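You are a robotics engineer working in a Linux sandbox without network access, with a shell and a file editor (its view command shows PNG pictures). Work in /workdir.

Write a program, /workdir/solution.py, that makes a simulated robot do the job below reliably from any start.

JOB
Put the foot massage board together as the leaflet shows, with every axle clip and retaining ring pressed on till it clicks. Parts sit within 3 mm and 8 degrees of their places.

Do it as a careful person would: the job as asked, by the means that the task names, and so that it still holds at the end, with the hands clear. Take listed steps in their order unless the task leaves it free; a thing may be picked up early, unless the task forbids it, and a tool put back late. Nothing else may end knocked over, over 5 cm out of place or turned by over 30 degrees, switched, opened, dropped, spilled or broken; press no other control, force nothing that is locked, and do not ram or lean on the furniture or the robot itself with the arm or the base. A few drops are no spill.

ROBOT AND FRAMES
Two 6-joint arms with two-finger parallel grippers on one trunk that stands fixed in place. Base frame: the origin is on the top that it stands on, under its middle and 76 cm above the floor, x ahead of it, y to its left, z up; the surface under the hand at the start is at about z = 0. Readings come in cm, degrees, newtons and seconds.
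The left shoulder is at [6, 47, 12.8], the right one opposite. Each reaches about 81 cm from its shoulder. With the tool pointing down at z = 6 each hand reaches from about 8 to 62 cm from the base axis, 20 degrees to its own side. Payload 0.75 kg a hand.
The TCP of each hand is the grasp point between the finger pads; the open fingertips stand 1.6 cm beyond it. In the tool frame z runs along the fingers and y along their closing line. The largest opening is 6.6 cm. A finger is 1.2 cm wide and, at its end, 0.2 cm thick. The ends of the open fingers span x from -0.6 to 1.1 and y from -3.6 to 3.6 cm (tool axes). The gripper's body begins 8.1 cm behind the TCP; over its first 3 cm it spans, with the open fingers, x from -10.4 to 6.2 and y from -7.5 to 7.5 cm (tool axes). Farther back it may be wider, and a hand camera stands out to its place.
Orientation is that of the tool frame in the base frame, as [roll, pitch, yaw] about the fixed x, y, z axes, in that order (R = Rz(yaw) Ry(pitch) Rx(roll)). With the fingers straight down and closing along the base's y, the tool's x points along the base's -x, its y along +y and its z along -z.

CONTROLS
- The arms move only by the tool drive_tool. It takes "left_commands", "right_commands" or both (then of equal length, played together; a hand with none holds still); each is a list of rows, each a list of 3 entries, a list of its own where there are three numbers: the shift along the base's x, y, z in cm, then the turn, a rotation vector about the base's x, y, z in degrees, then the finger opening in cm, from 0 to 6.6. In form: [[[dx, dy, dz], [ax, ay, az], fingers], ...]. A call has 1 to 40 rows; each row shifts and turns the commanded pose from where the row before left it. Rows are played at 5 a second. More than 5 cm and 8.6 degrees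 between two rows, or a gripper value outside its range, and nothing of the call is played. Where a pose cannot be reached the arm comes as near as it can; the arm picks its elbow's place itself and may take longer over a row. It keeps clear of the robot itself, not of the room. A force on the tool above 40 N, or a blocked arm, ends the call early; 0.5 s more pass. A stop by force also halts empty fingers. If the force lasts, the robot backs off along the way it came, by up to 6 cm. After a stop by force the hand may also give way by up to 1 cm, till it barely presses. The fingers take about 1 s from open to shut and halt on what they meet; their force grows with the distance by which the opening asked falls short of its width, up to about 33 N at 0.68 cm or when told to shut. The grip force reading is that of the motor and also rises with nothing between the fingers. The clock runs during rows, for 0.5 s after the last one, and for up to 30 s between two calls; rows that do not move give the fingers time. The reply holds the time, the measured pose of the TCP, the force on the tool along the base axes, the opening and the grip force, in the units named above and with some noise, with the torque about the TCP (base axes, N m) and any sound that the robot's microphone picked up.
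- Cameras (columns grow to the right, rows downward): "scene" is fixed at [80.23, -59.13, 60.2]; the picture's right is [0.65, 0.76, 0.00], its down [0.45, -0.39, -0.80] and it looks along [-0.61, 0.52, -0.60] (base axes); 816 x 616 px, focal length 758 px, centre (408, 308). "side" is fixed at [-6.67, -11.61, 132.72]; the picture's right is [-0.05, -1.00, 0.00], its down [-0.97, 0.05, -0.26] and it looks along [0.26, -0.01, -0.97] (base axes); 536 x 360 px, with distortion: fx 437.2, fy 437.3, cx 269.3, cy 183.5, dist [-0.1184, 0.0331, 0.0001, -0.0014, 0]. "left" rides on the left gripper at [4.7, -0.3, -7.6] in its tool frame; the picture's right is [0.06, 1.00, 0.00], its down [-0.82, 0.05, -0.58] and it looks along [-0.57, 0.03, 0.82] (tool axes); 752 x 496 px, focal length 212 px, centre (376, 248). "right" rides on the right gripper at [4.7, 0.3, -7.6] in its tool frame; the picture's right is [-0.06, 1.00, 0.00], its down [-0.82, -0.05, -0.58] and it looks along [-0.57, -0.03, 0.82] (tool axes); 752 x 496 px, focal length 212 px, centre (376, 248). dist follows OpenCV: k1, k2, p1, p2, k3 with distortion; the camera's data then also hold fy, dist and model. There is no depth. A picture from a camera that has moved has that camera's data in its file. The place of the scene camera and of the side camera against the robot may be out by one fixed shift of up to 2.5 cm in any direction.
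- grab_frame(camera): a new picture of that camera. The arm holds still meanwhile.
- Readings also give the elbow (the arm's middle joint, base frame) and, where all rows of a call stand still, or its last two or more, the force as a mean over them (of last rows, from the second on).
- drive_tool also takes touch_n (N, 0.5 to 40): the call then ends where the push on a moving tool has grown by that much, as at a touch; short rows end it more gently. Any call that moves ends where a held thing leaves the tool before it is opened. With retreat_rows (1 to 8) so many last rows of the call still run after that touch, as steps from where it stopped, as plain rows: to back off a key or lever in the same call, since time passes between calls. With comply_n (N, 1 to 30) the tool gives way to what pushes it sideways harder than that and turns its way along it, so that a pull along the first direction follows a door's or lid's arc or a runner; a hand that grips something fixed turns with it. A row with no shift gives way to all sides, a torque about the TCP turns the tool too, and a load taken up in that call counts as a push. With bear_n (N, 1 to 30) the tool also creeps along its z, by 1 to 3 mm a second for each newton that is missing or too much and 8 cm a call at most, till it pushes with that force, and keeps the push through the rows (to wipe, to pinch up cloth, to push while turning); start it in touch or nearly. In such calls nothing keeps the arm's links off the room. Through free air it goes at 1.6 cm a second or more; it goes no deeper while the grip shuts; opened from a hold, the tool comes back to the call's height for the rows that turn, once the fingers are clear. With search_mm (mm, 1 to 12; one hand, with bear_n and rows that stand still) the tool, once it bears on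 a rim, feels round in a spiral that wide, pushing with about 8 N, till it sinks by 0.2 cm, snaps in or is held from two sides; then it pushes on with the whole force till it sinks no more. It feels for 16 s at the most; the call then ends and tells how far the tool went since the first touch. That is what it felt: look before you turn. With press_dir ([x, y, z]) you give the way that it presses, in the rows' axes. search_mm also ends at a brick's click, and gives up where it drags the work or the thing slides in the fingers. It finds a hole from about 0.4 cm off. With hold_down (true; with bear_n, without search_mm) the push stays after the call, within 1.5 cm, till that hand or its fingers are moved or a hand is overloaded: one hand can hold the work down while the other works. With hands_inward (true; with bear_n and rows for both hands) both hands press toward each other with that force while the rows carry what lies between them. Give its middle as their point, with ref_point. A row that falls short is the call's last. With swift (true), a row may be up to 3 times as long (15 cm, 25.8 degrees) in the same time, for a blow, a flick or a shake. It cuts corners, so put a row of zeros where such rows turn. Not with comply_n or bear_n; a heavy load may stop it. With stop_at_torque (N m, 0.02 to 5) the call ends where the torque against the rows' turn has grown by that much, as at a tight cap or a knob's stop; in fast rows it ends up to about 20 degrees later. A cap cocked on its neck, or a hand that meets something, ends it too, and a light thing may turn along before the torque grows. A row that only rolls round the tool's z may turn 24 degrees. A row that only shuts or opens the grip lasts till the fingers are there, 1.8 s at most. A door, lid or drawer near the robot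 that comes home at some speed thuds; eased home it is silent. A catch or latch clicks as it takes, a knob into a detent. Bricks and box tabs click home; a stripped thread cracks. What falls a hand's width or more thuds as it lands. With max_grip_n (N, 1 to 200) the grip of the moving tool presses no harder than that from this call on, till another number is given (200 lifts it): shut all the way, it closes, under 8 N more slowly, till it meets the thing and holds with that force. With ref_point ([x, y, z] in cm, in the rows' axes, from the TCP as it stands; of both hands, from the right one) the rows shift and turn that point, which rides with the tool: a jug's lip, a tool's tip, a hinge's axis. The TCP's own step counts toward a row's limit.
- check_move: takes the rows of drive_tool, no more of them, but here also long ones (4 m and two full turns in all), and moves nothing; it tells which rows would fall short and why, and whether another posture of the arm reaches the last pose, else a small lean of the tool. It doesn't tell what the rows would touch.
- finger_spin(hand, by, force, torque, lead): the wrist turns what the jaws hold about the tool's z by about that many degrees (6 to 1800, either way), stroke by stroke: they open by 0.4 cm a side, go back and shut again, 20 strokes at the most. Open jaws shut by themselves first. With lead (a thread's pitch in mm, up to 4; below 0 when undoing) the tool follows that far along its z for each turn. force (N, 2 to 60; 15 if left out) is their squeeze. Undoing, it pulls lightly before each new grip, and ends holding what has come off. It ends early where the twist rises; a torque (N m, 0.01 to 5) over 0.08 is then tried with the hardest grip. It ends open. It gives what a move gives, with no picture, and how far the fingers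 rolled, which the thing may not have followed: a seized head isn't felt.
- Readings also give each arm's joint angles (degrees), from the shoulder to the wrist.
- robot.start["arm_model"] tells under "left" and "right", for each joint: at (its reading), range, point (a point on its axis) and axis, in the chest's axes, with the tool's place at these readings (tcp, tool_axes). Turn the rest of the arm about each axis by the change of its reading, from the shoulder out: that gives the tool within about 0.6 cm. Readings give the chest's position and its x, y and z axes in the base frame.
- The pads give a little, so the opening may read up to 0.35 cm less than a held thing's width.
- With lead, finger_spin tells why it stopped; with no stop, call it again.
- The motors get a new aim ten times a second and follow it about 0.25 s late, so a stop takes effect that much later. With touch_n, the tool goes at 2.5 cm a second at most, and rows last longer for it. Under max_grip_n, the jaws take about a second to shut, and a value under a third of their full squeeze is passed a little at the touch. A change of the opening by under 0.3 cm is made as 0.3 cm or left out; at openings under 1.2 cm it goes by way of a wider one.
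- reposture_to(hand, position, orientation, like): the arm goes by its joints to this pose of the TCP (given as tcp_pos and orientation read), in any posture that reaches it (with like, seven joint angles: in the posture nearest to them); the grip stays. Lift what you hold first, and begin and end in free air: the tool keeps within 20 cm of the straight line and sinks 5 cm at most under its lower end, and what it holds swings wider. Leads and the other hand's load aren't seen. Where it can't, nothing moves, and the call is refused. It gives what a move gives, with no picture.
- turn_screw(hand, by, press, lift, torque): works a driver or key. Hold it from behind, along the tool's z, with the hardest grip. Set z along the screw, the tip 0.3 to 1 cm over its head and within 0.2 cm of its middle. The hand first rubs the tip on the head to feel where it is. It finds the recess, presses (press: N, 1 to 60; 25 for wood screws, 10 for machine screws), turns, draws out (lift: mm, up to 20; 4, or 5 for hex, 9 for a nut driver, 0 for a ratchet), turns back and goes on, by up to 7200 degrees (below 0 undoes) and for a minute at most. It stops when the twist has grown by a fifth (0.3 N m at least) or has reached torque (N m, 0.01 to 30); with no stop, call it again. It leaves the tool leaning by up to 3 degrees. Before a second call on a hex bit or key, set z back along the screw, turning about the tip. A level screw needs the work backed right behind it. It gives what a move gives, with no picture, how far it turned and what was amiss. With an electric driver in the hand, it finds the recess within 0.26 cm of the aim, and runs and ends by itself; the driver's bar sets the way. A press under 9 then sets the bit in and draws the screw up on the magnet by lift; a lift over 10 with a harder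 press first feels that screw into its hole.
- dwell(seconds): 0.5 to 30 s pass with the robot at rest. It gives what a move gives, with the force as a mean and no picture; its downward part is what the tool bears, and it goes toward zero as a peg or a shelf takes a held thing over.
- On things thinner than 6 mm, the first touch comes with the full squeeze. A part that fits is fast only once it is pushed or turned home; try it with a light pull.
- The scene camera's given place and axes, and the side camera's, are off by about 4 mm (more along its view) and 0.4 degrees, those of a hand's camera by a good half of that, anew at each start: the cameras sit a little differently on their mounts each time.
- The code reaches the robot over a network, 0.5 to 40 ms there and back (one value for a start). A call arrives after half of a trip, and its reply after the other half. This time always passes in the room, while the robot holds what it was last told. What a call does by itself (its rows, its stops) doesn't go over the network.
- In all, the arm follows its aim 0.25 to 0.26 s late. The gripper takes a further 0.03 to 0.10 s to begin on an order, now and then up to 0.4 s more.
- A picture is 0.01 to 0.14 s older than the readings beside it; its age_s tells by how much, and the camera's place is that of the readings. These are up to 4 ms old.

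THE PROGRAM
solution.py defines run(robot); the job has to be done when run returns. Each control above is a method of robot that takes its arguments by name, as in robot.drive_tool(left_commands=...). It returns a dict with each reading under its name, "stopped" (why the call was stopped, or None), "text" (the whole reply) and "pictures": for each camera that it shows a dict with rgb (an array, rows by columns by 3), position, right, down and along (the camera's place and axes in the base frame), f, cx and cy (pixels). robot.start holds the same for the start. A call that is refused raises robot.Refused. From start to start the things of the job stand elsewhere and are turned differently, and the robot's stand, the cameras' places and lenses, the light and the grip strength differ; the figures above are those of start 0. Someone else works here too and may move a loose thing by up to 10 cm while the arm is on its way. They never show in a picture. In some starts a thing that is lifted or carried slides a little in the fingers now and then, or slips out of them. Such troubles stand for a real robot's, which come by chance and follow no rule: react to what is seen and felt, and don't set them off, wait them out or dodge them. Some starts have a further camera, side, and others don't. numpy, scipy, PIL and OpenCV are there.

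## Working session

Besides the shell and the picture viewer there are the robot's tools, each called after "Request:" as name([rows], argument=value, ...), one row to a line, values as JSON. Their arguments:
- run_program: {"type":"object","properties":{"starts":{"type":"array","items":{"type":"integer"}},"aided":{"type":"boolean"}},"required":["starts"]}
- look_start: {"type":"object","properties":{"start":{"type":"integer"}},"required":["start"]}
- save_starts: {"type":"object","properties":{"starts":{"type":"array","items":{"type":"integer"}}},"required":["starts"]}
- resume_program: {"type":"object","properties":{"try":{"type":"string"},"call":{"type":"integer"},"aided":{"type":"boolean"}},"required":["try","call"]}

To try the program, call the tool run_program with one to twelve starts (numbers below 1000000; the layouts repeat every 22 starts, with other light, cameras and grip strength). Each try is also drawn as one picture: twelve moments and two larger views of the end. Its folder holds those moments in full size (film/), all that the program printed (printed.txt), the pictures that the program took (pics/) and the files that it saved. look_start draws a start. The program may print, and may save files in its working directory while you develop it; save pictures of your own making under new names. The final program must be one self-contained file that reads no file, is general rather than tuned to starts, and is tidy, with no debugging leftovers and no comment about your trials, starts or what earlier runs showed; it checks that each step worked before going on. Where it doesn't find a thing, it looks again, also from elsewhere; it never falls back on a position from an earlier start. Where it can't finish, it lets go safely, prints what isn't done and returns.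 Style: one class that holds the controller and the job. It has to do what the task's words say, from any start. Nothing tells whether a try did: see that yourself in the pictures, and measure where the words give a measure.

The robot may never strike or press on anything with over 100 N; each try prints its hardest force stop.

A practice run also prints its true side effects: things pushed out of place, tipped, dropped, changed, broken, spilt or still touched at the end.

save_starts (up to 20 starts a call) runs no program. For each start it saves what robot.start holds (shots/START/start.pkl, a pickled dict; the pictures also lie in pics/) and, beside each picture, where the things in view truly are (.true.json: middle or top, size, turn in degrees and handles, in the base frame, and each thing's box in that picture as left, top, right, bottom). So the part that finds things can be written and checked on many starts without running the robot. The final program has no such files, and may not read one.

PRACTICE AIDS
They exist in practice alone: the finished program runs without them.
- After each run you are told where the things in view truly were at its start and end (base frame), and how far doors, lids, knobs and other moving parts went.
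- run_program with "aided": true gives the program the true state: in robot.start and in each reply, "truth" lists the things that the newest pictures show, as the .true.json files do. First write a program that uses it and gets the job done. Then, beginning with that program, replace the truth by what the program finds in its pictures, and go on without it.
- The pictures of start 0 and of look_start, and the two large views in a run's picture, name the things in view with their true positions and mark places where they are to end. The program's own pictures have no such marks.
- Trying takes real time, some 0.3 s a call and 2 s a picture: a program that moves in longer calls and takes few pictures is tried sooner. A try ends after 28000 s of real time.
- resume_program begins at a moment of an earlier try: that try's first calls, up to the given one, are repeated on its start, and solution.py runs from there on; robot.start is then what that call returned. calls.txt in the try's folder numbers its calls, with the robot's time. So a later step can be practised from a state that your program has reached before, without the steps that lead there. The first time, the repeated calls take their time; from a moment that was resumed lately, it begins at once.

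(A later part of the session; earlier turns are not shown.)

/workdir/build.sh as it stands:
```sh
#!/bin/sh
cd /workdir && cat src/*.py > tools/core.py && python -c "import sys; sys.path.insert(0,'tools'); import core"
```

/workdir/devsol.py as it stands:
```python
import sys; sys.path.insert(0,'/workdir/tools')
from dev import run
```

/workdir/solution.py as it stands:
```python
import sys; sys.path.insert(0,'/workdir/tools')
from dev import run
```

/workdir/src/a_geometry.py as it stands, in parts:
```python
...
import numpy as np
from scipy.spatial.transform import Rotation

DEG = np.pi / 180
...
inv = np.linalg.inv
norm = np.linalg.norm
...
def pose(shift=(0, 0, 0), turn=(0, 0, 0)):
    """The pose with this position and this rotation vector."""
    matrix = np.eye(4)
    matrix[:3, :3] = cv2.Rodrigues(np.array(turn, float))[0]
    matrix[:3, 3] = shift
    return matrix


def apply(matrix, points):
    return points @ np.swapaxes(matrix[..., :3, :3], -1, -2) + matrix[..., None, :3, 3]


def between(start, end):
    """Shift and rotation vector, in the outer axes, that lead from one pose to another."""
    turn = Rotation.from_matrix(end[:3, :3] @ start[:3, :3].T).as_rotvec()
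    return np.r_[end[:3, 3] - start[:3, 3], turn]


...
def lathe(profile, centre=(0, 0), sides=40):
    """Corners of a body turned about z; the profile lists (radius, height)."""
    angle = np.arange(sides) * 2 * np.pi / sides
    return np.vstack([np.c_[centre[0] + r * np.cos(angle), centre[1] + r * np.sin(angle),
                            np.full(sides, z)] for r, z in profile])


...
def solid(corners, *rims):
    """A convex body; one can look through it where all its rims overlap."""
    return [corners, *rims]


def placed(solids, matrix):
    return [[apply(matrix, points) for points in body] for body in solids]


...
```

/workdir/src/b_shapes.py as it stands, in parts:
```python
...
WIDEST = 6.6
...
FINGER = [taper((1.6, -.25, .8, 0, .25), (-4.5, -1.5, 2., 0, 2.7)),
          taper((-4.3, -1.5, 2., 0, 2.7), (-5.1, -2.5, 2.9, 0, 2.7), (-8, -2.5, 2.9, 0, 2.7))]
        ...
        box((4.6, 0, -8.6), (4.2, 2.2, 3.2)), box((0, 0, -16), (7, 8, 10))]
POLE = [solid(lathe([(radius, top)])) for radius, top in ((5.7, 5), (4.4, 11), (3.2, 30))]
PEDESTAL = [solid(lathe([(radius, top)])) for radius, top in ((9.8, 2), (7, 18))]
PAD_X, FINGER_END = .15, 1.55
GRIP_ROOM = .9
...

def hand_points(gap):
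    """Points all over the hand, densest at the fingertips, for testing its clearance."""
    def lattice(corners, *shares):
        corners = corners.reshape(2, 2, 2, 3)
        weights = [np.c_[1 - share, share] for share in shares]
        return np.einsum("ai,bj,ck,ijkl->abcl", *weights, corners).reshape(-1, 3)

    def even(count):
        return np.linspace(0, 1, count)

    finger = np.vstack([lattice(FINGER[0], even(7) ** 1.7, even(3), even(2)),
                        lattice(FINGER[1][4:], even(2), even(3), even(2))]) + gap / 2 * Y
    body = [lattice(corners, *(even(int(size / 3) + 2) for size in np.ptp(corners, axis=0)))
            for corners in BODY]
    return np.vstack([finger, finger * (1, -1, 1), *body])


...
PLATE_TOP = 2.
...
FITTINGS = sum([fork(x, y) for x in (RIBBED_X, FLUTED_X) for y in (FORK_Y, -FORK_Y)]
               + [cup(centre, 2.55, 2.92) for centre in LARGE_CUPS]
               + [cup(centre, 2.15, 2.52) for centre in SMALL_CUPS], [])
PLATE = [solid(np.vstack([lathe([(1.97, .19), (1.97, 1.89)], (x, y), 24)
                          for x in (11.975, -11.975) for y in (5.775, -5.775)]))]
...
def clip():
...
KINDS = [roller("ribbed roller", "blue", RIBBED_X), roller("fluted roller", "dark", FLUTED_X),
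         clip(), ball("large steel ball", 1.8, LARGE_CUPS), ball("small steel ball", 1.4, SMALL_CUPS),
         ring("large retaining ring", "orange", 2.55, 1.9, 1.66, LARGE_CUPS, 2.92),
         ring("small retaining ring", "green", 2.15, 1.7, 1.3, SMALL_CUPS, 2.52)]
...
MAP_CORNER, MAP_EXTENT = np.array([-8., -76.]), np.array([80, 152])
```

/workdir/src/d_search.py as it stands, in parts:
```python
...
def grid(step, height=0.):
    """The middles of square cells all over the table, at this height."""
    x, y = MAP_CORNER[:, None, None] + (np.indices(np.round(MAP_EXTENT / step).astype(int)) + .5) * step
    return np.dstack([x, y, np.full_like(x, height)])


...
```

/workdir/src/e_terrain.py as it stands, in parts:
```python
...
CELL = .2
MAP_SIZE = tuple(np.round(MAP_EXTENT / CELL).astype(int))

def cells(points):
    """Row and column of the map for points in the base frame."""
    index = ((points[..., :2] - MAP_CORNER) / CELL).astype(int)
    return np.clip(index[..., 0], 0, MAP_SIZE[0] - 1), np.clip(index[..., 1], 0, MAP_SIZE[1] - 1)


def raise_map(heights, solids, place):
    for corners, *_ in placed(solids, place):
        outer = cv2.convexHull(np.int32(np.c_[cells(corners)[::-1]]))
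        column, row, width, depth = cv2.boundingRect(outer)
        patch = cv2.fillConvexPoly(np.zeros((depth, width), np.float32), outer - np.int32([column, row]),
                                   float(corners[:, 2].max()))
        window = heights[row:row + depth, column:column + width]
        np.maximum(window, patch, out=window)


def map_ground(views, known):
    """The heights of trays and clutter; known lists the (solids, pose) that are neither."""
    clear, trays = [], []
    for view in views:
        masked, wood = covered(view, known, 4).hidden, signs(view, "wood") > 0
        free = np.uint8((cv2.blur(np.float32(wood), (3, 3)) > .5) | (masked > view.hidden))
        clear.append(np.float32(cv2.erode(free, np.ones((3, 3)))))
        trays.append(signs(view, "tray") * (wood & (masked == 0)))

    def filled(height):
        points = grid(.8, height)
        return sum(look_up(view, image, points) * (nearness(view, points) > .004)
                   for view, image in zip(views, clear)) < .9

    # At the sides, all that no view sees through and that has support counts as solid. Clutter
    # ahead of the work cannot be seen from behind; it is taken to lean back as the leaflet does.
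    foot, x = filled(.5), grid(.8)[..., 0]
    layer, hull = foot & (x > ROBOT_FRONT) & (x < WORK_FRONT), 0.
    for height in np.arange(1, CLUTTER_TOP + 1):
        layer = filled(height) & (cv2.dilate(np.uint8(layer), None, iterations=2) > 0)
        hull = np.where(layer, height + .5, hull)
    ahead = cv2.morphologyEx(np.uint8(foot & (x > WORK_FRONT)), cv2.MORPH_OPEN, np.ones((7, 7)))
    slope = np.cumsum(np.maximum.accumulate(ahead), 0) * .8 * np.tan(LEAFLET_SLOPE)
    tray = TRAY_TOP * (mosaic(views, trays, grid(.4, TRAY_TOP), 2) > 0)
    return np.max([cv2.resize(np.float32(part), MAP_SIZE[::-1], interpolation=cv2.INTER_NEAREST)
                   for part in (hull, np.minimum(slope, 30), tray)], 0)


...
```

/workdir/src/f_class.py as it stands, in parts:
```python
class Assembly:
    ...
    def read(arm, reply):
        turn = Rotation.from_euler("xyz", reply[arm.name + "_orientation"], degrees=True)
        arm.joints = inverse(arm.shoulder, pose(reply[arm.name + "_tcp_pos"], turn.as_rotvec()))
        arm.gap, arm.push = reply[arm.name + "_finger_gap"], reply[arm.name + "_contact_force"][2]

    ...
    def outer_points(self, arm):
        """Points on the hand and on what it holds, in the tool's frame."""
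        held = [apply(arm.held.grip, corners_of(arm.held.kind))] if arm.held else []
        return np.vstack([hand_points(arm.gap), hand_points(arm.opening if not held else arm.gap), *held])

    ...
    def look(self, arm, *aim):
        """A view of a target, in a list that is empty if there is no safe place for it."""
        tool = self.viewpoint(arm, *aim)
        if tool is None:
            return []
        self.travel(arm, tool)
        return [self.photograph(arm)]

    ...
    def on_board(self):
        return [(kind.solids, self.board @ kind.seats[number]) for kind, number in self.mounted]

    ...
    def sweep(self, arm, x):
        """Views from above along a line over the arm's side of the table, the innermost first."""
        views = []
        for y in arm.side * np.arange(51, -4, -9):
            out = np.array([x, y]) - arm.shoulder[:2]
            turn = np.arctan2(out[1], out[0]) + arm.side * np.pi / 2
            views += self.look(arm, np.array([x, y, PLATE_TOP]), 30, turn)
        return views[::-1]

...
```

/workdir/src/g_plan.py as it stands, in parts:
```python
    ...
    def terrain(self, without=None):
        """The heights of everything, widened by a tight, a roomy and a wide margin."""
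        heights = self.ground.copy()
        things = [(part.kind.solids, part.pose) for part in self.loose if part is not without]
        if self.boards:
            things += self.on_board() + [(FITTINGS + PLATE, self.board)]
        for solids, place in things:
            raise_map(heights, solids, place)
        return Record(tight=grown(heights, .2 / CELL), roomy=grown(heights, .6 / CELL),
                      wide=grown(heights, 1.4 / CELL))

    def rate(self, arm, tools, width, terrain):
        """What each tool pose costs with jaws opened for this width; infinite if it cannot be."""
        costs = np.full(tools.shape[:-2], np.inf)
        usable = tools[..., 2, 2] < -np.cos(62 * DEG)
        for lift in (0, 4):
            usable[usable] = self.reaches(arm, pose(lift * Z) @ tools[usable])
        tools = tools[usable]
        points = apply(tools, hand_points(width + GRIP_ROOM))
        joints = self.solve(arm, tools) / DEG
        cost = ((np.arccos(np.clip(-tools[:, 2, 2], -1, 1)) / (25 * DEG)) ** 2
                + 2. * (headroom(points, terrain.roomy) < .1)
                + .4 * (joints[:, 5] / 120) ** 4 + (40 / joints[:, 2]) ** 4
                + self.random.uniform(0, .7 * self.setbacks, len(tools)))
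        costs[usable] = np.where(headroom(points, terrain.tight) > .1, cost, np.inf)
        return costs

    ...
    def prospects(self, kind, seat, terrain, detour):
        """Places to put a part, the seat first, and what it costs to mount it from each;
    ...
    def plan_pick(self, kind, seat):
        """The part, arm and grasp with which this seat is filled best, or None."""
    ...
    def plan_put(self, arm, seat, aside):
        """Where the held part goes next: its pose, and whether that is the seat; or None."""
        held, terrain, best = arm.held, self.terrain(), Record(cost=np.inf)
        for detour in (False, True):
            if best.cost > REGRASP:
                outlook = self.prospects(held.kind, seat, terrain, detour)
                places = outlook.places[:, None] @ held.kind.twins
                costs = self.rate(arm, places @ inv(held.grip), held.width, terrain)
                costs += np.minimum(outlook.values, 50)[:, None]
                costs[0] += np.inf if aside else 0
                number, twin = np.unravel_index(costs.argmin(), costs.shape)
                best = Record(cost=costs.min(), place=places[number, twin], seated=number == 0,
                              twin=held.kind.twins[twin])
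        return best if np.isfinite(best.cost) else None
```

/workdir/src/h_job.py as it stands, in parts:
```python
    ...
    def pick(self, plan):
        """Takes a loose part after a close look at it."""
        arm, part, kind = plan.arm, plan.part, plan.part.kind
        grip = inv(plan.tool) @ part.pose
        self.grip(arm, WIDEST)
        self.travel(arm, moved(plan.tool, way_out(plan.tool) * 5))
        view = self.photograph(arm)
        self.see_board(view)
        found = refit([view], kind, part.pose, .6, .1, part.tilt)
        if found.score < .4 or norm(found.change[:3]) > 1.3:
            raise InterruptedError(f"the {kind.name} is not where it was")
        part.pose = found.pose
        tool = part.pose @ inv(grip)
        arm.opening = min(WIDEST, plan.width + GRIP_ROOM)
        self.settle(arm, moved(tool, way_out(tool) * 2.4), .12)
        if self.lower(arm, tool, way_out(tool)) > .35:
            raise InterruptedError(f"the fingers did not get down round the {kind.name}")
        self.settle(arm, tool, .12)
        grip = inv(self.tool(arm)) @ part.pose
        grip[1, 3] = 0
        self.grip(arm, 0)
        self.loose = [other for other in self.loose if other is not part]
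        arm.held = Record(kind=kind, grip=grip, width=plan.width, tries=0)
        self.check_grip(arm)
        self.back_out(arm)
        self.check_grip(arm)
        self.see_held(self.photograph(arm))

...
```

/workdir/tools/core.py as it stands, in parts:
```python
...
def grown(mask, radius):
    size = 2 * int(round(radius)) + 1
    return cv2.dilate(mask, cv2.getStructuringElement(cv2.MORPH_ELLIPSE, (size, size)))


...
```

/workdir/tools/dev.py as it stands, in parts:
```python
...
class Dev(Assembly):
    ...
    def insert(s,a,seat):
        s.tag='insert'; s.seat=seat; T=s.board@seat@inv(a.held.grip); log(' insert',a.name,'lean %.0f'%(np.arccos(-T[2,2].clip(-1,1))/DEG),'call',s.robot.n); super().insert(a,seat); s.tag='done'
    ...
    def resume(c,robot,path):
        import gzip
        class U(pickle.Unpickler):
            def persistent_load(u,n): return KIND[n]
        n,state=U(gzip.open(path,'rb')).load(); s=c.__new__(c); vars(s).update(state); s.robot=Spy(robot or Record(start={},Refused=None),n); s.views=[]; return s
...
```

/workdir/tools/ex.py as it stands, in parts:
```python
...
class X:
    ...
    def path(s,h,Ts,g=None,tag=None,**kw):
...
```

View /tmp/a.png

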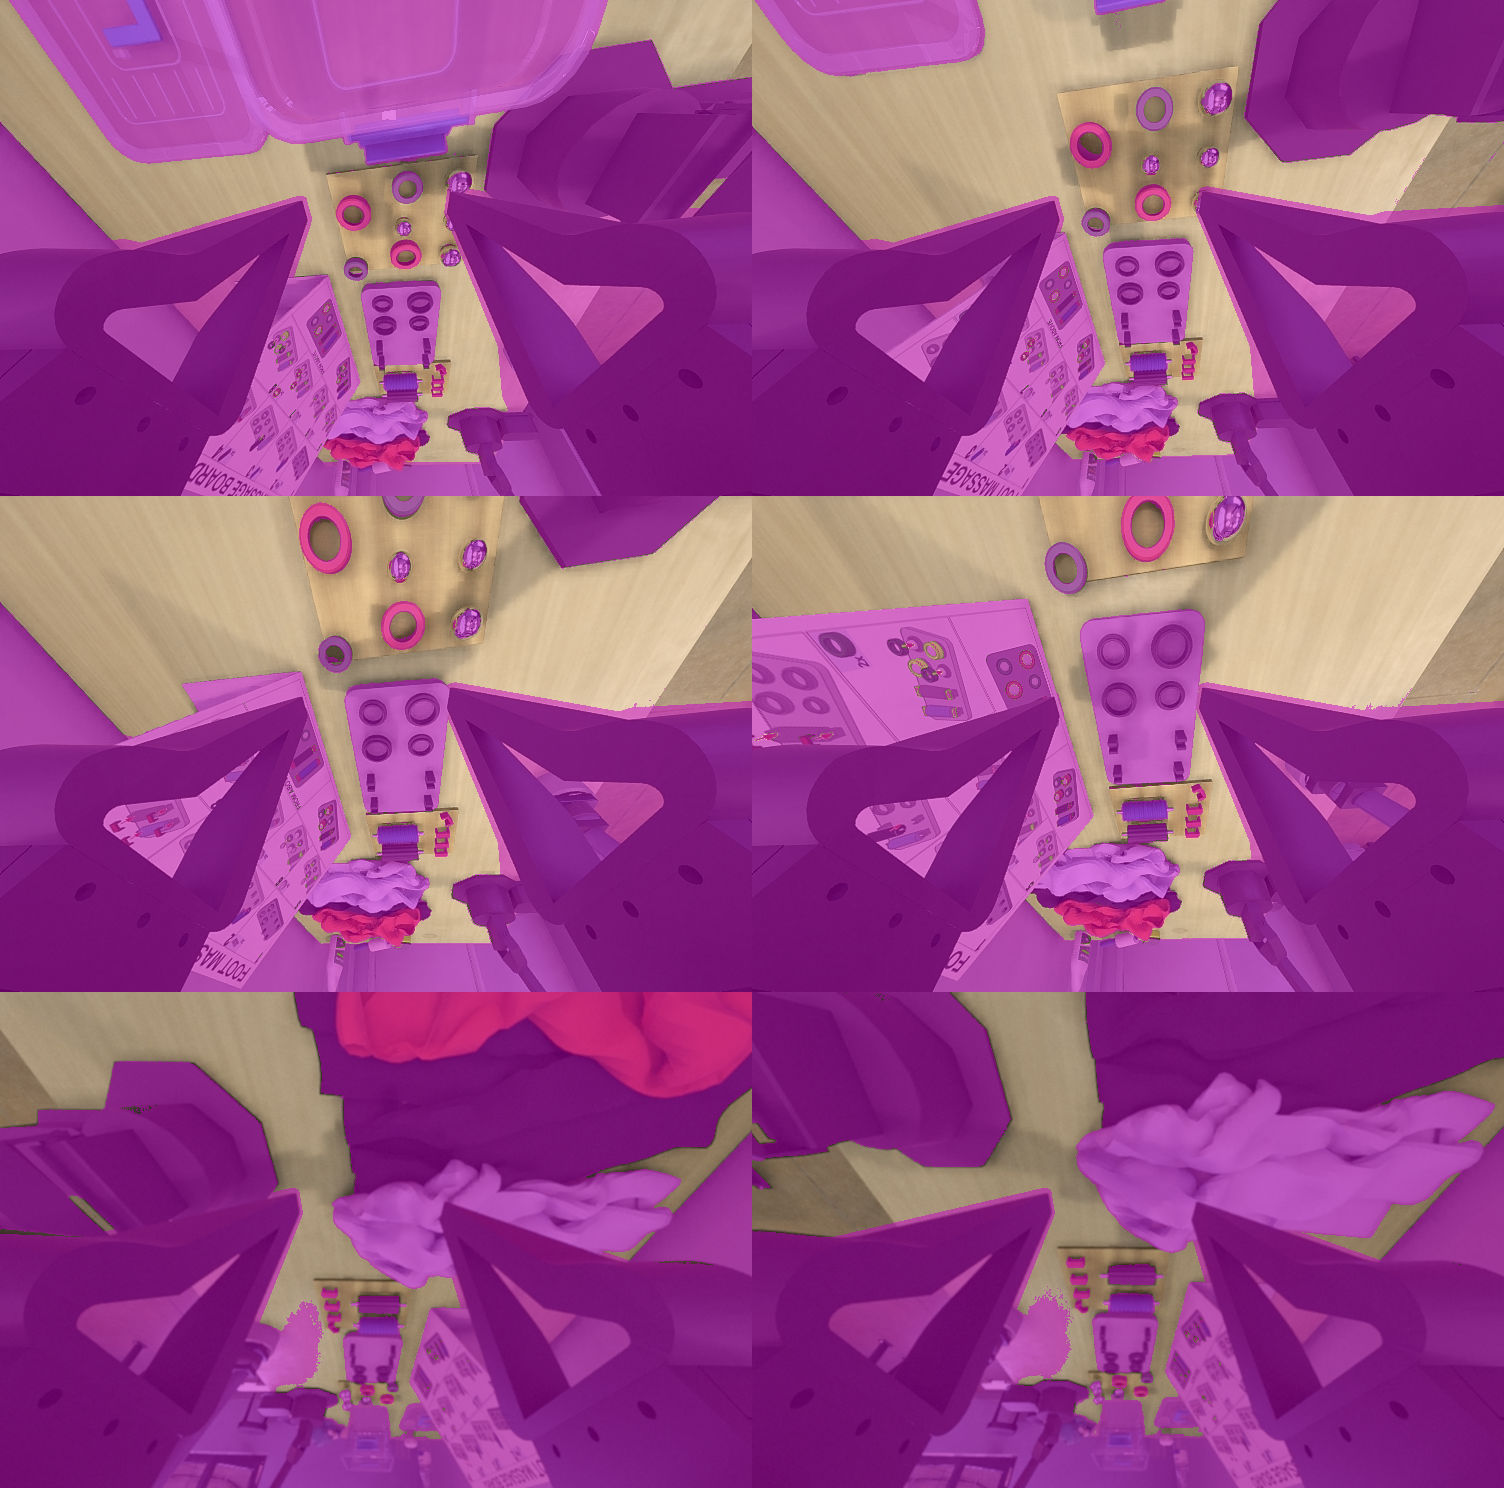

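```bash
cd /workdir && python - <<'E'
import re
def sub(f,a,b,n=1):
    s=open(f).read(); assert s.count(a)>=1,(f,a); open(f,'w').write(s.replace(a,b))
open('tools/ed.py','w').write('''def sub(f,a,b):
    f='/workdir/'+f; s=open(f).read(); assert s.count(a)==1,(f,s.count(a),a); open(f,'w').write(s.replace(a,b))
''')
sub('src/a_geometry.py','from scipy.spatial.transform import Rotation','from scipy.spatial import ConvexHull\nfrom scipy.spatial.transform import Rotation')
s=open('src/e_terrain.py').read()
a=s.index('def raise_map'); b=s.index('def map_ground')
s=s[:a]+'''def raise_map(heights, solids, place):
    """Raises the map to the upper surface of these solids."""
    for corners, *_ in placed(solids, place):
        (top, left), (bottom, right) = cells(corners.min(0)), cells(corners.max(0))
        window = np.s_[top:bottom + 1, left:right + 1]
        faces = np.unique(ConvexHull(corners).equations.round(5) + 1e-6 * np.r_[Z, 0], axis=0)
        levels = -(MAP_POINTS[window] @ faces[:, :3].T + faces[:, 3]) / faces[:, 2]
        upper, lower = levels[..., faces[:, 2] > 0].min(-1), levels[..., faces[:, 2] < 0].max(-1)
        heights[window] = np.maximum(heights[window], np.where(upper > lower, upper, 0))


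'''+s[b:]
s=s.replace('MAP_SIZE = tuple(np.round(MAP_EXTENT / CELL).astype(int))','MAP_POINTS = grid(CELL)\nMAP_SIZE = MAP_POINTS.shape[:2]')
open('src/e_terrain.py','w').write(s)
sub('src/b_shapes.py','''POLE = [solid(lathe([(radius, top)])) for radius, top in ((5.7, 5), (4.4, 11), (3.2, 30))]
PEDESTAL = [solid(lathe([(radius, top)])) for radius, top in ((9.8, 2), (7, 18))]''','''POLE = [solid(lathe([(r, 0), (r, top)])) for r, top in ((5.7, 5), (4.4, 11), (3.2, 30))]
PEDESTAL = [solid(lathe([(r, 0), (r, top)])) for r, top in ((9.8, 2), (7, 18))]''')
sub('src/g_plan.py','''        """The heights of everything, widened by a tight, a roomy and a wide margin."""
        heights = self.ground.copy()
        things = [(part.kind.solids, part.pose) for part in self.loose if part is not without]
        if self.boards:
            things += self.on_board() + [(FITTINGS + PLATE, self.board)]
        for solids, place in things:
            raise_map(heights, solids, place)
        return Record(tight=grown(heights, .2 / CELL), roomy=grown(heights, .6 / CELL),
                      wide=grown(heights, 1.4 / CELL))
''','''        """The heights of everything, widened by a tight, a roomy and a wide margin."""
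        heights = self.ground.copy()
        for part in self.loose:
            if part is not without:
                raise_map(heights, part.kind.solids, part.pose)
        heights = grown(heights, .3 / CELL)
        for solids, place in self.on_board() + [(FITTINGS + PLATE, self.board)] if self.boards else []:
            raise_map(heights, solids, place)
        return Record(tight=heights, roomy=grown(heights, .4 / CELL), wide=grown(heights, 1.4 / CELL))
''')
sub('src/g_plan.py','points = apply(tools, hand_points(width + GRIP_ROOM))','points = apply(tools, hand_points(width, width + GRIP_ROOM))')
sub('src/b_shapes.py','''def hand_points(gap):''','''def hand_points(*gaps):''')
sub('src/b_shapes.py','''lattice(FINGER[1][4:], even(2), even(3), even(2))]) + gap / 2 * Y
''','''lattice(FINGER[1][4:], even(2), even(3), even(2))])
    finger = np.vstack([finger + gap / 2 * Y for gap in gaps])
''')
sub('src/f_class.py','np.vstack([hand_points(arm.gap), hand_points(arm.opening if not held else arm.gap), *held])','np.vstack([hand_points(arm.gap, max(arm.gap, arm.opening)), *held])')
sub('src/f_class.py','''        for y in arm.side * np.arange(51, -4, -9):
            out = np.array([x, y]) - arm.shoulder[:2]
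            turn = np.arctan2(out[1], out[0]) + arm.side * np.pi / 2
            views += self.look(arm, np.array([x, y, PLATE_TOP]), 30, turn)
''','''        for stop in [(21, 40), (21, 49)] + [(x, y) for y in range(51, -4, -9)]:
            target = np.r_[stop, PLATE_TOP] * (1, arm.side, 1)
            out = target - arm.shoulder
            views += self.look(arm, target, 30, np.arctan2(out[1], out[0]) + arm.side * np.pi / 2)
''')
sub('src/g_plan.py','''        held, terrain, best = arm.held, self.terrain(), Record(cost=np.inf)
''','''        held, terrain, best = arm.held, self.terrain(), Record(cost=np.inf)
        slid = between(held.meant, held.grip)
        grip = held.meant if norm(slid[:3]) < .6 and norm(slid[3:]) < 6 * DEG else held.grip
''')
sub('src/g_plan.py','places @ inv(held.grip)','places @ inv(grip)')
sub('src/h_job.py','''        grip = inv(plan.tool) @ part.pose
        self.grip(arm, WIDEST)''','''        meant = inv(plan.tool) @ part.pose
        self.grip(arm, WIDEST)''')
sub('src/h_job.py','tool = part.pose @ inv(grip)','tool = part.pose @ inv(meant)')
sub('src/h_job.py','Record(kind=kind, grip=grip, width','Record(kind=kind, grip=grip, meant=meant, width')
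E
./build.sh; cat > /tmp/d1.py <<'E'
import sys,os,time; sys.path.insert(0,'/workdir/tools'); os.chdir('/tmp')
from dev import *
s=Dev.resume(None,'/workdir/runs/013_start8/ck_2_0.pkl')
k=KINDS[2]
t0=time.time(); t=s.terrain(); print('terrain',time.time()-t0)
for seat in k.seats:
    o=s.prospects(k,seat,t,False); print([ (i*10,round(c,1)) for i,c in enumerate(o.onward[0]) if np.isfinite(c)],[ (i*10,round(c,1)) for i,c in enumerate(o.onward[1]) if np.isfinite(c)])
t0=time.time();p=s.plan_pick(k,k.seats[0]); print(p.cost,p.arm.name,p.width,p.part.pose[:3,3],time.time()-t0); print(p.tool)
h=t.tight
img=np.uint8(np.clip(np.sqrt(h/20),0,1)*255); img=cv2.applyColorMap(img,cv2.COLORMAP_JET)[::-1,::-1]
cv2.imwrite('/tmp/map.png',cv2.resize(img[120:320,250:650],None,fx=3,fy=3,interpolation=cv2.INTER_NEAREST))
E
python /tmp/d1.py | sed 's/np.float64//g'
```

```text
terrain 0.027318716049194336
[(10, (2.9)), (20, (3.1))] [(0, (2.2)), (10, (2.7)), (20, (3.0)), (350, (3.2))]
[(0, (2.2)), (10, (2.4)), (20, (2.9)), (30, (3.6)), (40, (4.7)), (50, (6.1)), (60, (7.8)), (300, (8.3)), (310, (6.4)), (320, (4.9)), (330, (3.7)), (340, (2.8)), (350, (2.3))] [(0, (2.1)), (10, (2.3)), (20, (2.8)), (30, (3.6)), (40, (4.7)), (50, (6.1)), (60, (7.8)), (300, (8.2)), (310, (6.3)), (320, (4.8)), (330, (3.6)), (340, (2.8)), (350, (2.3))]
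[] [(0, (2.1)), (10, (2.6)), (20, (3.0)), (30, (3.6)), (330, (4.5)), (340, (3.5)), (350, (2.9))]
[(20, (3.3)), (30, (3.9)), (40, (4.9)), (50, (6.3)), (60, (8.0)), (300, (8.3)), (310, (6.4)), (320, (5.0)), (330, (3.9)), (340, (3.2))] [(0, (2.1)), (10, (2.2)), (20, (2.7)), (30, (3.6)), (40, (4.6)), (50, (6.0)), (60, (7.8)), (300, (8.3)), (310, (6.4)), (320, (4.8)), (330, (3.6)), (340, (2.8)), (350, (2.2))]
3.0373738466837774 left 3.1 [21.26 19.62  1.58] 5.075016736984253
[[-0.01  1.   -0.01 21.27]
 [ 0.99  0.01  0.17 19.26]
 [ 0.17 -0.01 -0.99  2.78]
 [ 0.    0.    0.    1.  ]]
```

View /tmp/map.png

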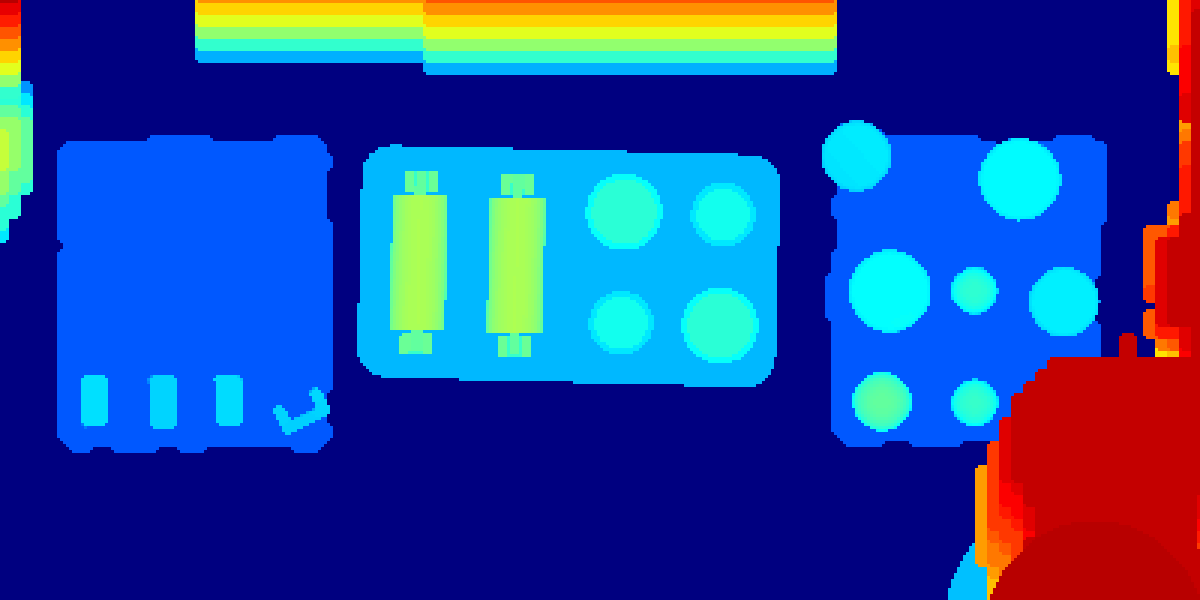

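```bash
cd /workdir && sed -i 's/heights = grown(heights, .3 \/ CELL)/heights = grown(heights, .2 \/ CELL)/' src/g_plan.py && ./build.sh && cp devsol.py solution.py
```

```text
(no output)
```

Request:
run_program(starts=[8], aided=true)

```text
start 8: the program ran to its end; ended at 2271 s after 1413 calls; force stops 4, the hardest at 40 N; side effects: none; picture: runs/014_start8/film.png
truly, at the start (base frame, cm): massage board middle [30.3, -12.0, 2.4], turned -92.0 degrees; ribbed roller middle [32.0, 9.1, 2.8], turned -90.0 degrees; fluted roller middle [32.0, 17.1, 2.8], turned -90.0 degrees; large steel ball middle [21.1, -32.8, 2.7], turned -81.0 degrees; large steel ball middle [21.0, -45.2, 2.7], turned -90.0 degrees; small steel ball middle [21.0, -39.0, 2.3], turned -90.0 degrees; small steel ball middle [28.5, -39.0, 2.3], turned -90.0 degrees; axle clip middle [21.5, 19.6, 1.8], turned 0.0 degrees; axle clip middle [21.5, 15.2, 1.8], turned 0.0 degrees; axle clip middle [21.5, 10.8, 1.8], turned 0.0 degrees; axle clip middle [20.8, 5.9, 1.6], turned -65.0 degrees; large retaining ring middle [28.5, -33.4, 1.8], turned -90.0 degrees; large retaining ring middle [35.9, -42.1, 1.8], turned 178.0 degrees; small retaining ring middle [37.5, -31.2, 1.7], turned -89.0 degrees; small retaining ring middle [27.7, -45.0, 1.7], turned -90.0 degrees; shorts middle [48.9, 55.9, 1.0], its own corners (two of the hem, then the upper outer ends) [[22.7, 65.6, 0.2], [27.7, 42.5, 0.2], [74.2, 48.8, 1.4], [68.7, 68.6, 0.2]], the middle of its top edge [72.2, 57.0, 0.6], 49% lying open
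truly, at the end (base frame, cm): massage board middle [20.6, 9.5, 3.0], turned -90.0 degrees; ribbed roller middle [20.9, 19.4, 5.3], turned -91.0 degrees; fluted roller middle [20.8, 12.9, 5.0], turned 90.0 degrees; large steel ball middle [24.4, 5.7, 4.3], turned -95.0 degrees; large steel ball middle [16.9, -0.8, 3.9], turned 11.0 degrees; small steel ball middle [16.9, 5.8, 3.9], turned -62.0 degrees; small steel ball middle [24.3, -0.9, 3.5], turned -75.0 degrees; axle clip middle [26.1, 12.8, 5.2], turned 89.0 degrees; axle clip middle [26.1, 19.3, 5.5], turned -90.0 degrees; axle clip middle [15.3, 19.4, 5.5], turned 89.0 degrees; axle clip middle [15.3, 12.9, 5.2], turned 90.0 degrees; large retaining ring middle [24.3, 5.8, 4.4], turned -61.0 degrees; large retaining ring middle [16.9, -0.8, 4.1], turned -89.0 degrees; small retaining ring middle [37.5, -31.2, 1.7], turned -89.0 degrees; small retaining ring middle [27.7, -45.0, 1.7], turned -90.0 degrees; table box left latch middle [28.7, -52.7, 11.9], turned to 148.0 degrees (shut 0.0, open 150.0)
truly, parts that move: table box left latch turns from 0 (shut) to 150 (open) degrees: 148 at the start, 148 to 148 on the way, 148 at the end
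Not done (no large retaining ring is in sight and in reach): large retaining ring, small retaining ring, small retaining ring
```

```bash
cd /workdir; awk '/## ribbed/{p=1} p' runs/014_start8/log.txt | cut -c1-210 | head -150
```

```text
## ribbed roller 0 t=123
   ck 0_0 call 64
 pick left [31.78  9.16  2.73] cost 0.37 lean 1 w3.7 call 64
  lower left 0.02 side [0.7 0.3 0.2 0.5 0.2 0.3] push [5 6 5 3 4 5]
  v31 held 0.64 n162 h-0.21 [0.02 0.03 0.03] [ 0.35 -0.9  -0.07] gap 3.61 
 insert left lean 10 call 79
  v32 held 0.64 n163 h-0.29 [ 0.02  0.   -0.08] [-1.45  0.84  0.06] gap 3.61 TRUE [-0.   -0.05  5.3 ] yaw 0 tilt 88
  v33 held 0.63 n159 h-0.24 [-0.   -0.01  0.04] [ 0.24 -0.38 -0.05] gap 3.61 TRUE [ 0.1  -0.05  3.2 ] yaw 0 tilt 89
  lower left 0.04 side [0.7 0.5 0.7 0.1 0.8 0.5 0.5] push [-1  3  3  2  3  3  4]
  v34 seated True 0.68 n150 h-0.45 [ 0.08 -0.05 -0.11] [ 3.53 -2.46  0.33] TRUE [-0.01  0.05  0.  ] yaw 0 tilt 90
## fluted roller 0 t=180
   ck 1_0 call 101
 pick left [31.7  17.23  2.62] cost 0.92 lean 0 w3.7 call 101
  lower left 0.05 side [0.  0.7 0.4 0.7 0.4 0.4] push [5 5 6 5 5 5]
  v36 held 0.88 n226 h0.12 [ 0.06  0.02 -0.1 ] [ 1.01 -0.34 -0.05] gap 3.61 
 insert left lean 11 call 114
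  v37 held 0.77 n196 h-0.07 [ 0.    0.   -0.04] [ 0.58  0.07 -0.04] gap 3.61 TRUE [-0.11  0.17  4.2 ] yaw 0 tilt 92
  v38 held 0.74 n190 h0.00 [0.   0.   0.02] [ 0.57  0.04 -0.03] gap 3.61 TRUE [-0.11  0.17  3.3 ] yaw 0 tilt 90
  settle 10 [-0.19 -0.05 -0.49] [ 0.03 -0.13  0.14] [-0.33  0.22  0.21]
  lower left -0.01 side [1.6 1.7 1.4 0.9 0.3 1.3 1.1] push [7 1 0 4 5 5 7]
  v39 seated True 0.82 n179 h0.25 [-0.07 -0.03 -0.1 ] [-0.29 -0.74  0.28] TRUE [-0.   -0.02  0.  ] yaw 0 tilt 90
## axle clip 0 t=230
   ck 2_0 call 141
 pick left [21.19 15.23  1.45] cost 3.03 lean 10 w3.1 call 141
  lower left 0.03 side [1.  0.7 0.3 0.4 0.3 0.5] push [4 4 5 6 4 5]
  v41 held 0.87 n61 h-0.22 [-0.16 -0.01 -0.06] [ 0.23  1.42 -0.57] gap 2.96 
 insert left lean 9 call 156
  v42 held 0.94 n60 h0.09 [ 0.19  0.05 -0.34] [-0.29 -3.02 -0.25] gap 2.96 TRUE [-0.01  0.35  3.43] yaw 0 tilt 2
  v43 held 0.94 n62 h0.23 [ 0.01 -0.01 -0.02] [ 0.2  -0.27  0.06] gap 2.96 TRUE [-0.1   0.15  1.73] yaw 0 tilt 2
  lower left 0.18 side [1.1 1.  1.6 1.5 1.3 1.3] push [ 5  5  5 11 12 13]
   [call 177] heard: snap
  press [16 18 16 20 -2] moved [-0.06  0.01 -0.08] F [  4.5 -16.1  19.7]
## axle clip 1 t=287
   ck 2_1 call 181
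 pick left [21.23 19.65  1.6 ] cost 2.20 lean 0 w3.1 call 181
  v44 board True 0.93 n121  epochs 1 dmisfit 25.1 
 !! SETBACK the axle clip is not where it was call 184
  v53 board True 0.88 n351  epochs 1 dmisfit 25.0 
  v52 board True 0.86 n272  epochs 1 dmisfit 21.0 
  v51 board True 0.95 n178  epochs 1 dmisfit 20.1 
  v50 board True 0.92 n112  epochs 1 dmisfit 11.3 
  v49 board True 0.74 n64 h epochs 1 dmisfit 3.1 
  v48 board False 0.84 n64 h epochs 1 dmisfit 0.0 
  v47 board False 0.87 n53 h epochs 1 dmisfit 0.0 
  v46 board False 0.85 n55 h epochs 1 dmisfit 0.0 
  v45 board False 0.77 n68 h epochs 1 dmisfit 0.0 
  v62 board True 0.90 n135  epochs 1 dmisfit 15.0 
  v61 board True 0.81 n358  epochs 1 dmisfit 24.8 
  v60 board True 0.80 n551  epochs 1 dmisfit 22.3 
  v59 board True 0.77 n379  epochs 1 dmisfit 19.2 
  v58 board True 0.96 n359  epochs 1 dmisfit 17.0 
  v57 board True 0.99 n278  epochs 1 dmisfit 9.8 
  v56 board True 0.99 n185  epochs 1 dmisfit 3.5 
  v55 board True 0.99 n207  epochs 1 dmisfit 3.5 
  v54 board True 0.99 n262  epochs 1 dmisfit 7.3 
stock 11 call 222
    0.80 small retaining ring [ 27.85 -45.03   1.98] up [ 0. -0.  1.]
    0.75 axle clip [23.69 13.41  1.66] up [-0.02  0.    1.  ]
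    0.74 small retaining ring [ 37.61 -31.17   1.83] up [ 0.01 -0.    1.  ]
    0.73 axle clip [21.46 10.77  1.76] up [-0.01 -0.    1.  ]
    0.72 large retaining ring [ 36.04 -42.06   1.92] up [ 0.01 -0.    1.  ]
    0.70 large retaining ring [ 28.61 -33.4    1.94] up [-0.01 -0.    1.  ]
    0.58 large steel ball [ 21.22 -32.86   2.6 ] up [-0. -0.  1.]
    0.56 small steel ball [ 21.07 -39.07   2.2 ] up [-0. -0.  1.]
    0.54 small steel ball [ 28.59 -39.04   1.89] up [-0. -0.  1.]
    0.51 axle clip [20.75  5.89  1.6 ] up [-0.01  1.   -0.01]
    0.48 large steel ball [ 21.13 -45.26   2.67] up [-0. -0.  1.]
 pick left [21.46 10.77  1.76] cost 2.55 lean 0 w3.1 call 222
  v63 board True 0.85 n135  epochs 1 dmisfit 32.7 
  lower left -0.01 side [0.3 0.4 0.5 0.7 0.5 0.2] push [6 5 6 5 4 5]
  v64 held 0.89 n65 h-0.76 [-0.13  0.06 -0.11] [-0.57  0.12 -0.43] gap 2.94 
 insert left lean 0 call 237
  v65 board True 0.81 n483  epochs 1 dmisfit 26.5 
  v65 held 0.97 n71 h0.19 [ 0.02 -0.   -0.04] [-0.01 -1.94 -0.02] gap 2.94 TRUE [0.39 0.13 3.53] yaw -1 tilt 1
  v66 board True 0.79 n419  epochs 1 dmisfit 24.3 
  v66 held 0.94 n61 h0.18 [ 0.05 -0.   -0.15] [-0.12 -2.46  0.28] gap 2.94 TRUE [-0.11 -0.08  1.73] yaw -1 tilt 2
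  lower left 0.22 side [1.1 0.4 0.9 0.8 0.8] push [ 4  4  9  8 12]
   [call 249] heard: snap
  press [20 11] moved [ 0.03  0.01 -0.16] F [ 1.2 -9.6 20. ]
## axle clip 2 t=401
   ck 2_2 call 253
 pick right [23.69 13.41  1.66] cost 4.51 lean 20 w3.1 call 253
  v67 board False 0.00 n0 epochs 1 dmisfit 0.0 
  lower left 0.08 side [1.1 0.2 0.6 0.5 0.4 0.4] push [2 4 4 4 4 5]
  v68 held 0.96 n78 h-0.56 [-0.07 -0.05 -0.3 ] [ 0.54 -1.18  0.14] gap 2.96 
 insert right lean 19 call 268
  v69 board True 0.86 n573  epochs 1 dmisfit 28.3 
  v69 held 0.99 n83 h-0.33 [ 0.03  0.03 -0.06] [-0.24  0.62 -0.14] gap 2.96 TRUE [0.2  0.24 4.03] yaw -1 tilt 0
  v70 board True 0.83 n529  epochs 1 dmisfit 22.6 
  v70 held 0.90 n74 h0.37 [-0.13 -0.04  0.24] [ 0.31 -0.24 -0.06] gap 2.96 TRUE [0.1  0.04 1.63] yaw 0 tilt 1
  settle 10 [ 0.03 -0.04 -0.09] [0.11 0.11 0.38] [ 0.33 -0.41  0.28]
  lower left 0.03 side [1.4 1.6 1.1] push [1 4 4]
   [call 298] stopped in row 2 (right hand): the force on the tool passed its limit at 40 N (the readings are from after the stop); the commanded pose is now the measured one
 !! SETBACK stopped in row 2 (right hand): the force on the tool passed its limit at 40 N (the readings are from after the stop); the commanded pose is now the measured one call 298
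 insert right lean 19 call 299
  v71 held 0.99 n79 h-0.24 [ 0.12  0.07 -0.28] [-0.82 -0.63  0.11] gap 2.96 TRUE [0.3  0.35 3.73] yaw -1 tilt 1
  v72 held 0.95 n77 h-0.13 [-0.02  0.    0.02] [ 0.08 -1.92 -0.02] gap 2.96 TRUE [0.2  0.14 2.03] yaw -1 tilt 1
  lower left 0.09 side [0.7 0.4 1.3 0.8 1.  1.  0.9] push [ 4  5  4  9 12 13 15]
   [call 320] heard: snap
  press [16 18  4] moved [-0.03 -0.01 -0.02] F [ 6.1  9.2 18.5]
## axle clip 3 t=495
   ck 2_3 call 324
 pick left [20.75  5.89  1.6 ] cost 11.72 lean 1 w3.1 call 324
  v73 board True 0.85 n99 h epochs 1 dmisfit 20.0 
  lower left -0.01 side [0.8 0.6 0.7 0.6 0.5 0.6] push [5 5 4 4 5 5]
  v74 held 0.95 n81 h-0.54 [-0.23  0.06 -0.05] [-1.18 -2.26 -0.15] gap 2.95 
 lay [15.  -3.   0.7] up [0. 1. 0.] call 341
  v75 held 0.96 n82 h-0.60 [-0.04 -0.    0.04] [-0.03  1.28  0.26] gap 2.95 
  lower left 0.11 side [0.8 0.6 0.8 1.3 0.8] push [4 5 5 2 0]
 pick right [15.02 -3.09  0.7 ] cost 9.02 lean 40 w3.1 call 353
  lower left -0.02 side [0.9 1.1 1.2 0.5 0.7 1.2] push [4 4 3 4 4 5]
  v77 held 0.87 n88 h-0.39 [ 0.    0.01 -0.11] [ 0.07 -2.57  0.59] gap 2.98 
 insert right lean 47 call 369
  v78 board True 0.89 n581  epochs 1 dmisfit 22.6 
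  v78 held 0.89 n91 h-0.36 [-0.01 -0.    0.02] [0.49 0.23 0.14] gap 2.98 TRUE [ 0.19 -0.06  3.53] yaw -1 tilt 5
  v79 held 0.93 n94 h-0.35 [ 0.01 -0.01 -0.01] [-0.2   0.02 -0.01] gap 2.98 TRUE [-0.01 -0.06  1.93] yaw 0 tilt 4
  lower left 0.15 side [1.  0.2 0.5 0.2 0.2 0.2 0.2] push [ 4  5  6  9 11 13 16]
   [call 384] heard: snap
  press [18 20 21  5] moved [-0.01  0.   -0.1 ] F [-4.9 -6.  21.3]
## large steel ball 0 t=602
   ck 3_0 call 388
 pick right [ 21.22 -32.86   2.6 ] cost 0.03 lean 0 w3.6 call 388
  lower left -0.04 side [0.1 0.5 0.5 0.3 0.3 0.8 1. ] push [6 5 6 6 6 6 1]
  v81 held  gap 3.48 
 insert right lean 0 call 402
  v82 held  gap 3.48 TRUE [ 0.44 -0.13  3.1 ] yaw 9 tilt 33
  v83 held  gap 3.48 TRUE [ 0.04 -0.14  1.7 ] yaw 8 tilt 33
  lower left 0.01 side [1.  1.2] push [2 2]
  v84 seated True  TRUE [0.13 0.07 0.  ] yaw -3 tilt 44
## large steel ball 1 t=637
   ck 3_1 call 417
 pick right [ 21.13 -45.26   2.67] cost 0.38 lean 15 w3.6 call 417
   [call 419] right hand out of reach, approached as far as the arm can: row 20 (row 20: the arm would meet the robot's body; short by 0.8 cm and 0.0 degrees)
   [call 421] right hand out of reach, approached as far as the arm can: row 1 (row 1: the arm would meet the robot's body; short by 0.8 cm and 0.0 degrees)
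   [call 422] right hand out of reach, approached as far as the arm can: row 3 (row 3: the arm would meet the robot's body; short by 0.8 cm and 0.0 degrees)
   [call 423] right hand out of reach, approached as far as the arm can: row 1 (row 1: the arm would meet the robot's body; short by 0.9 cm and 0.0 degrees)
   [call 424] right hand out of reach, approached as far as the arm can: row 1 (row 1: the arm would meet the robot's body; short by 0.9 cm and 0.0 degrees)
   [call 425] right hand out of reach, approached as far as the arm can: row 1 (row 1: the arm would meet the robot's body; short by 0.9 cm and 0.0 degrees)
   [call 426] right hand out of reach, approached as far as the arm can: row 1 (row 1: the arm would meet the robot's body; short by 0.9 cm and 0.0 degrees)
   [call 427] right hand out of reach, approached as far as the arm can: row 1 (row 1: the arm would meet the robot's body; short by 0.8 cm and 0.0 degrees)
   [call 428] right hand out of reach, approached as far as the arm can: row 1 (row 1: the arm would meet the robot's body; short by 0.9 cm and 0.0 degrees)
   [call 429] right hand out of reach, approached as far as the arm can: row 1 (row 1: the arm would meet the robot's body; short by 0.9 cm and 0.0 degrees)
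   [call 430] right hand out of reach, approached as far as the arm can: row 1 (row 1: the arm would meet the robot's body; short by 0.8 cm and 0.0 degrees)
  settle 10 [ 0.45 -0.3  -4.  ] [ 0.36 -0.26 -2.51] [-0.47  0.03 -0.11]
   [call 431] right hand out of reach, approached as far as the arm can: row 1 (row 1: the arm would meet the robot's body; short by 0.5 cm and 2.0 degrees)
   [call 432] right hand out of reach, approached as far as the arm can: row 1 (row 1: the arm would meet the robot's body; short by 0.5 cm and 1.0 degrees)
  lower left 4.93 side [1.4 1.5] push [4 4]
 !! SETBACK the fingers did not get down round the large steel ball call 432
  v94 board True 0.93 n283  epochs 1 dmisfit 13.6 
  v93 board True 0.79 n175  epochs 1 dmisfit 27.3 
```

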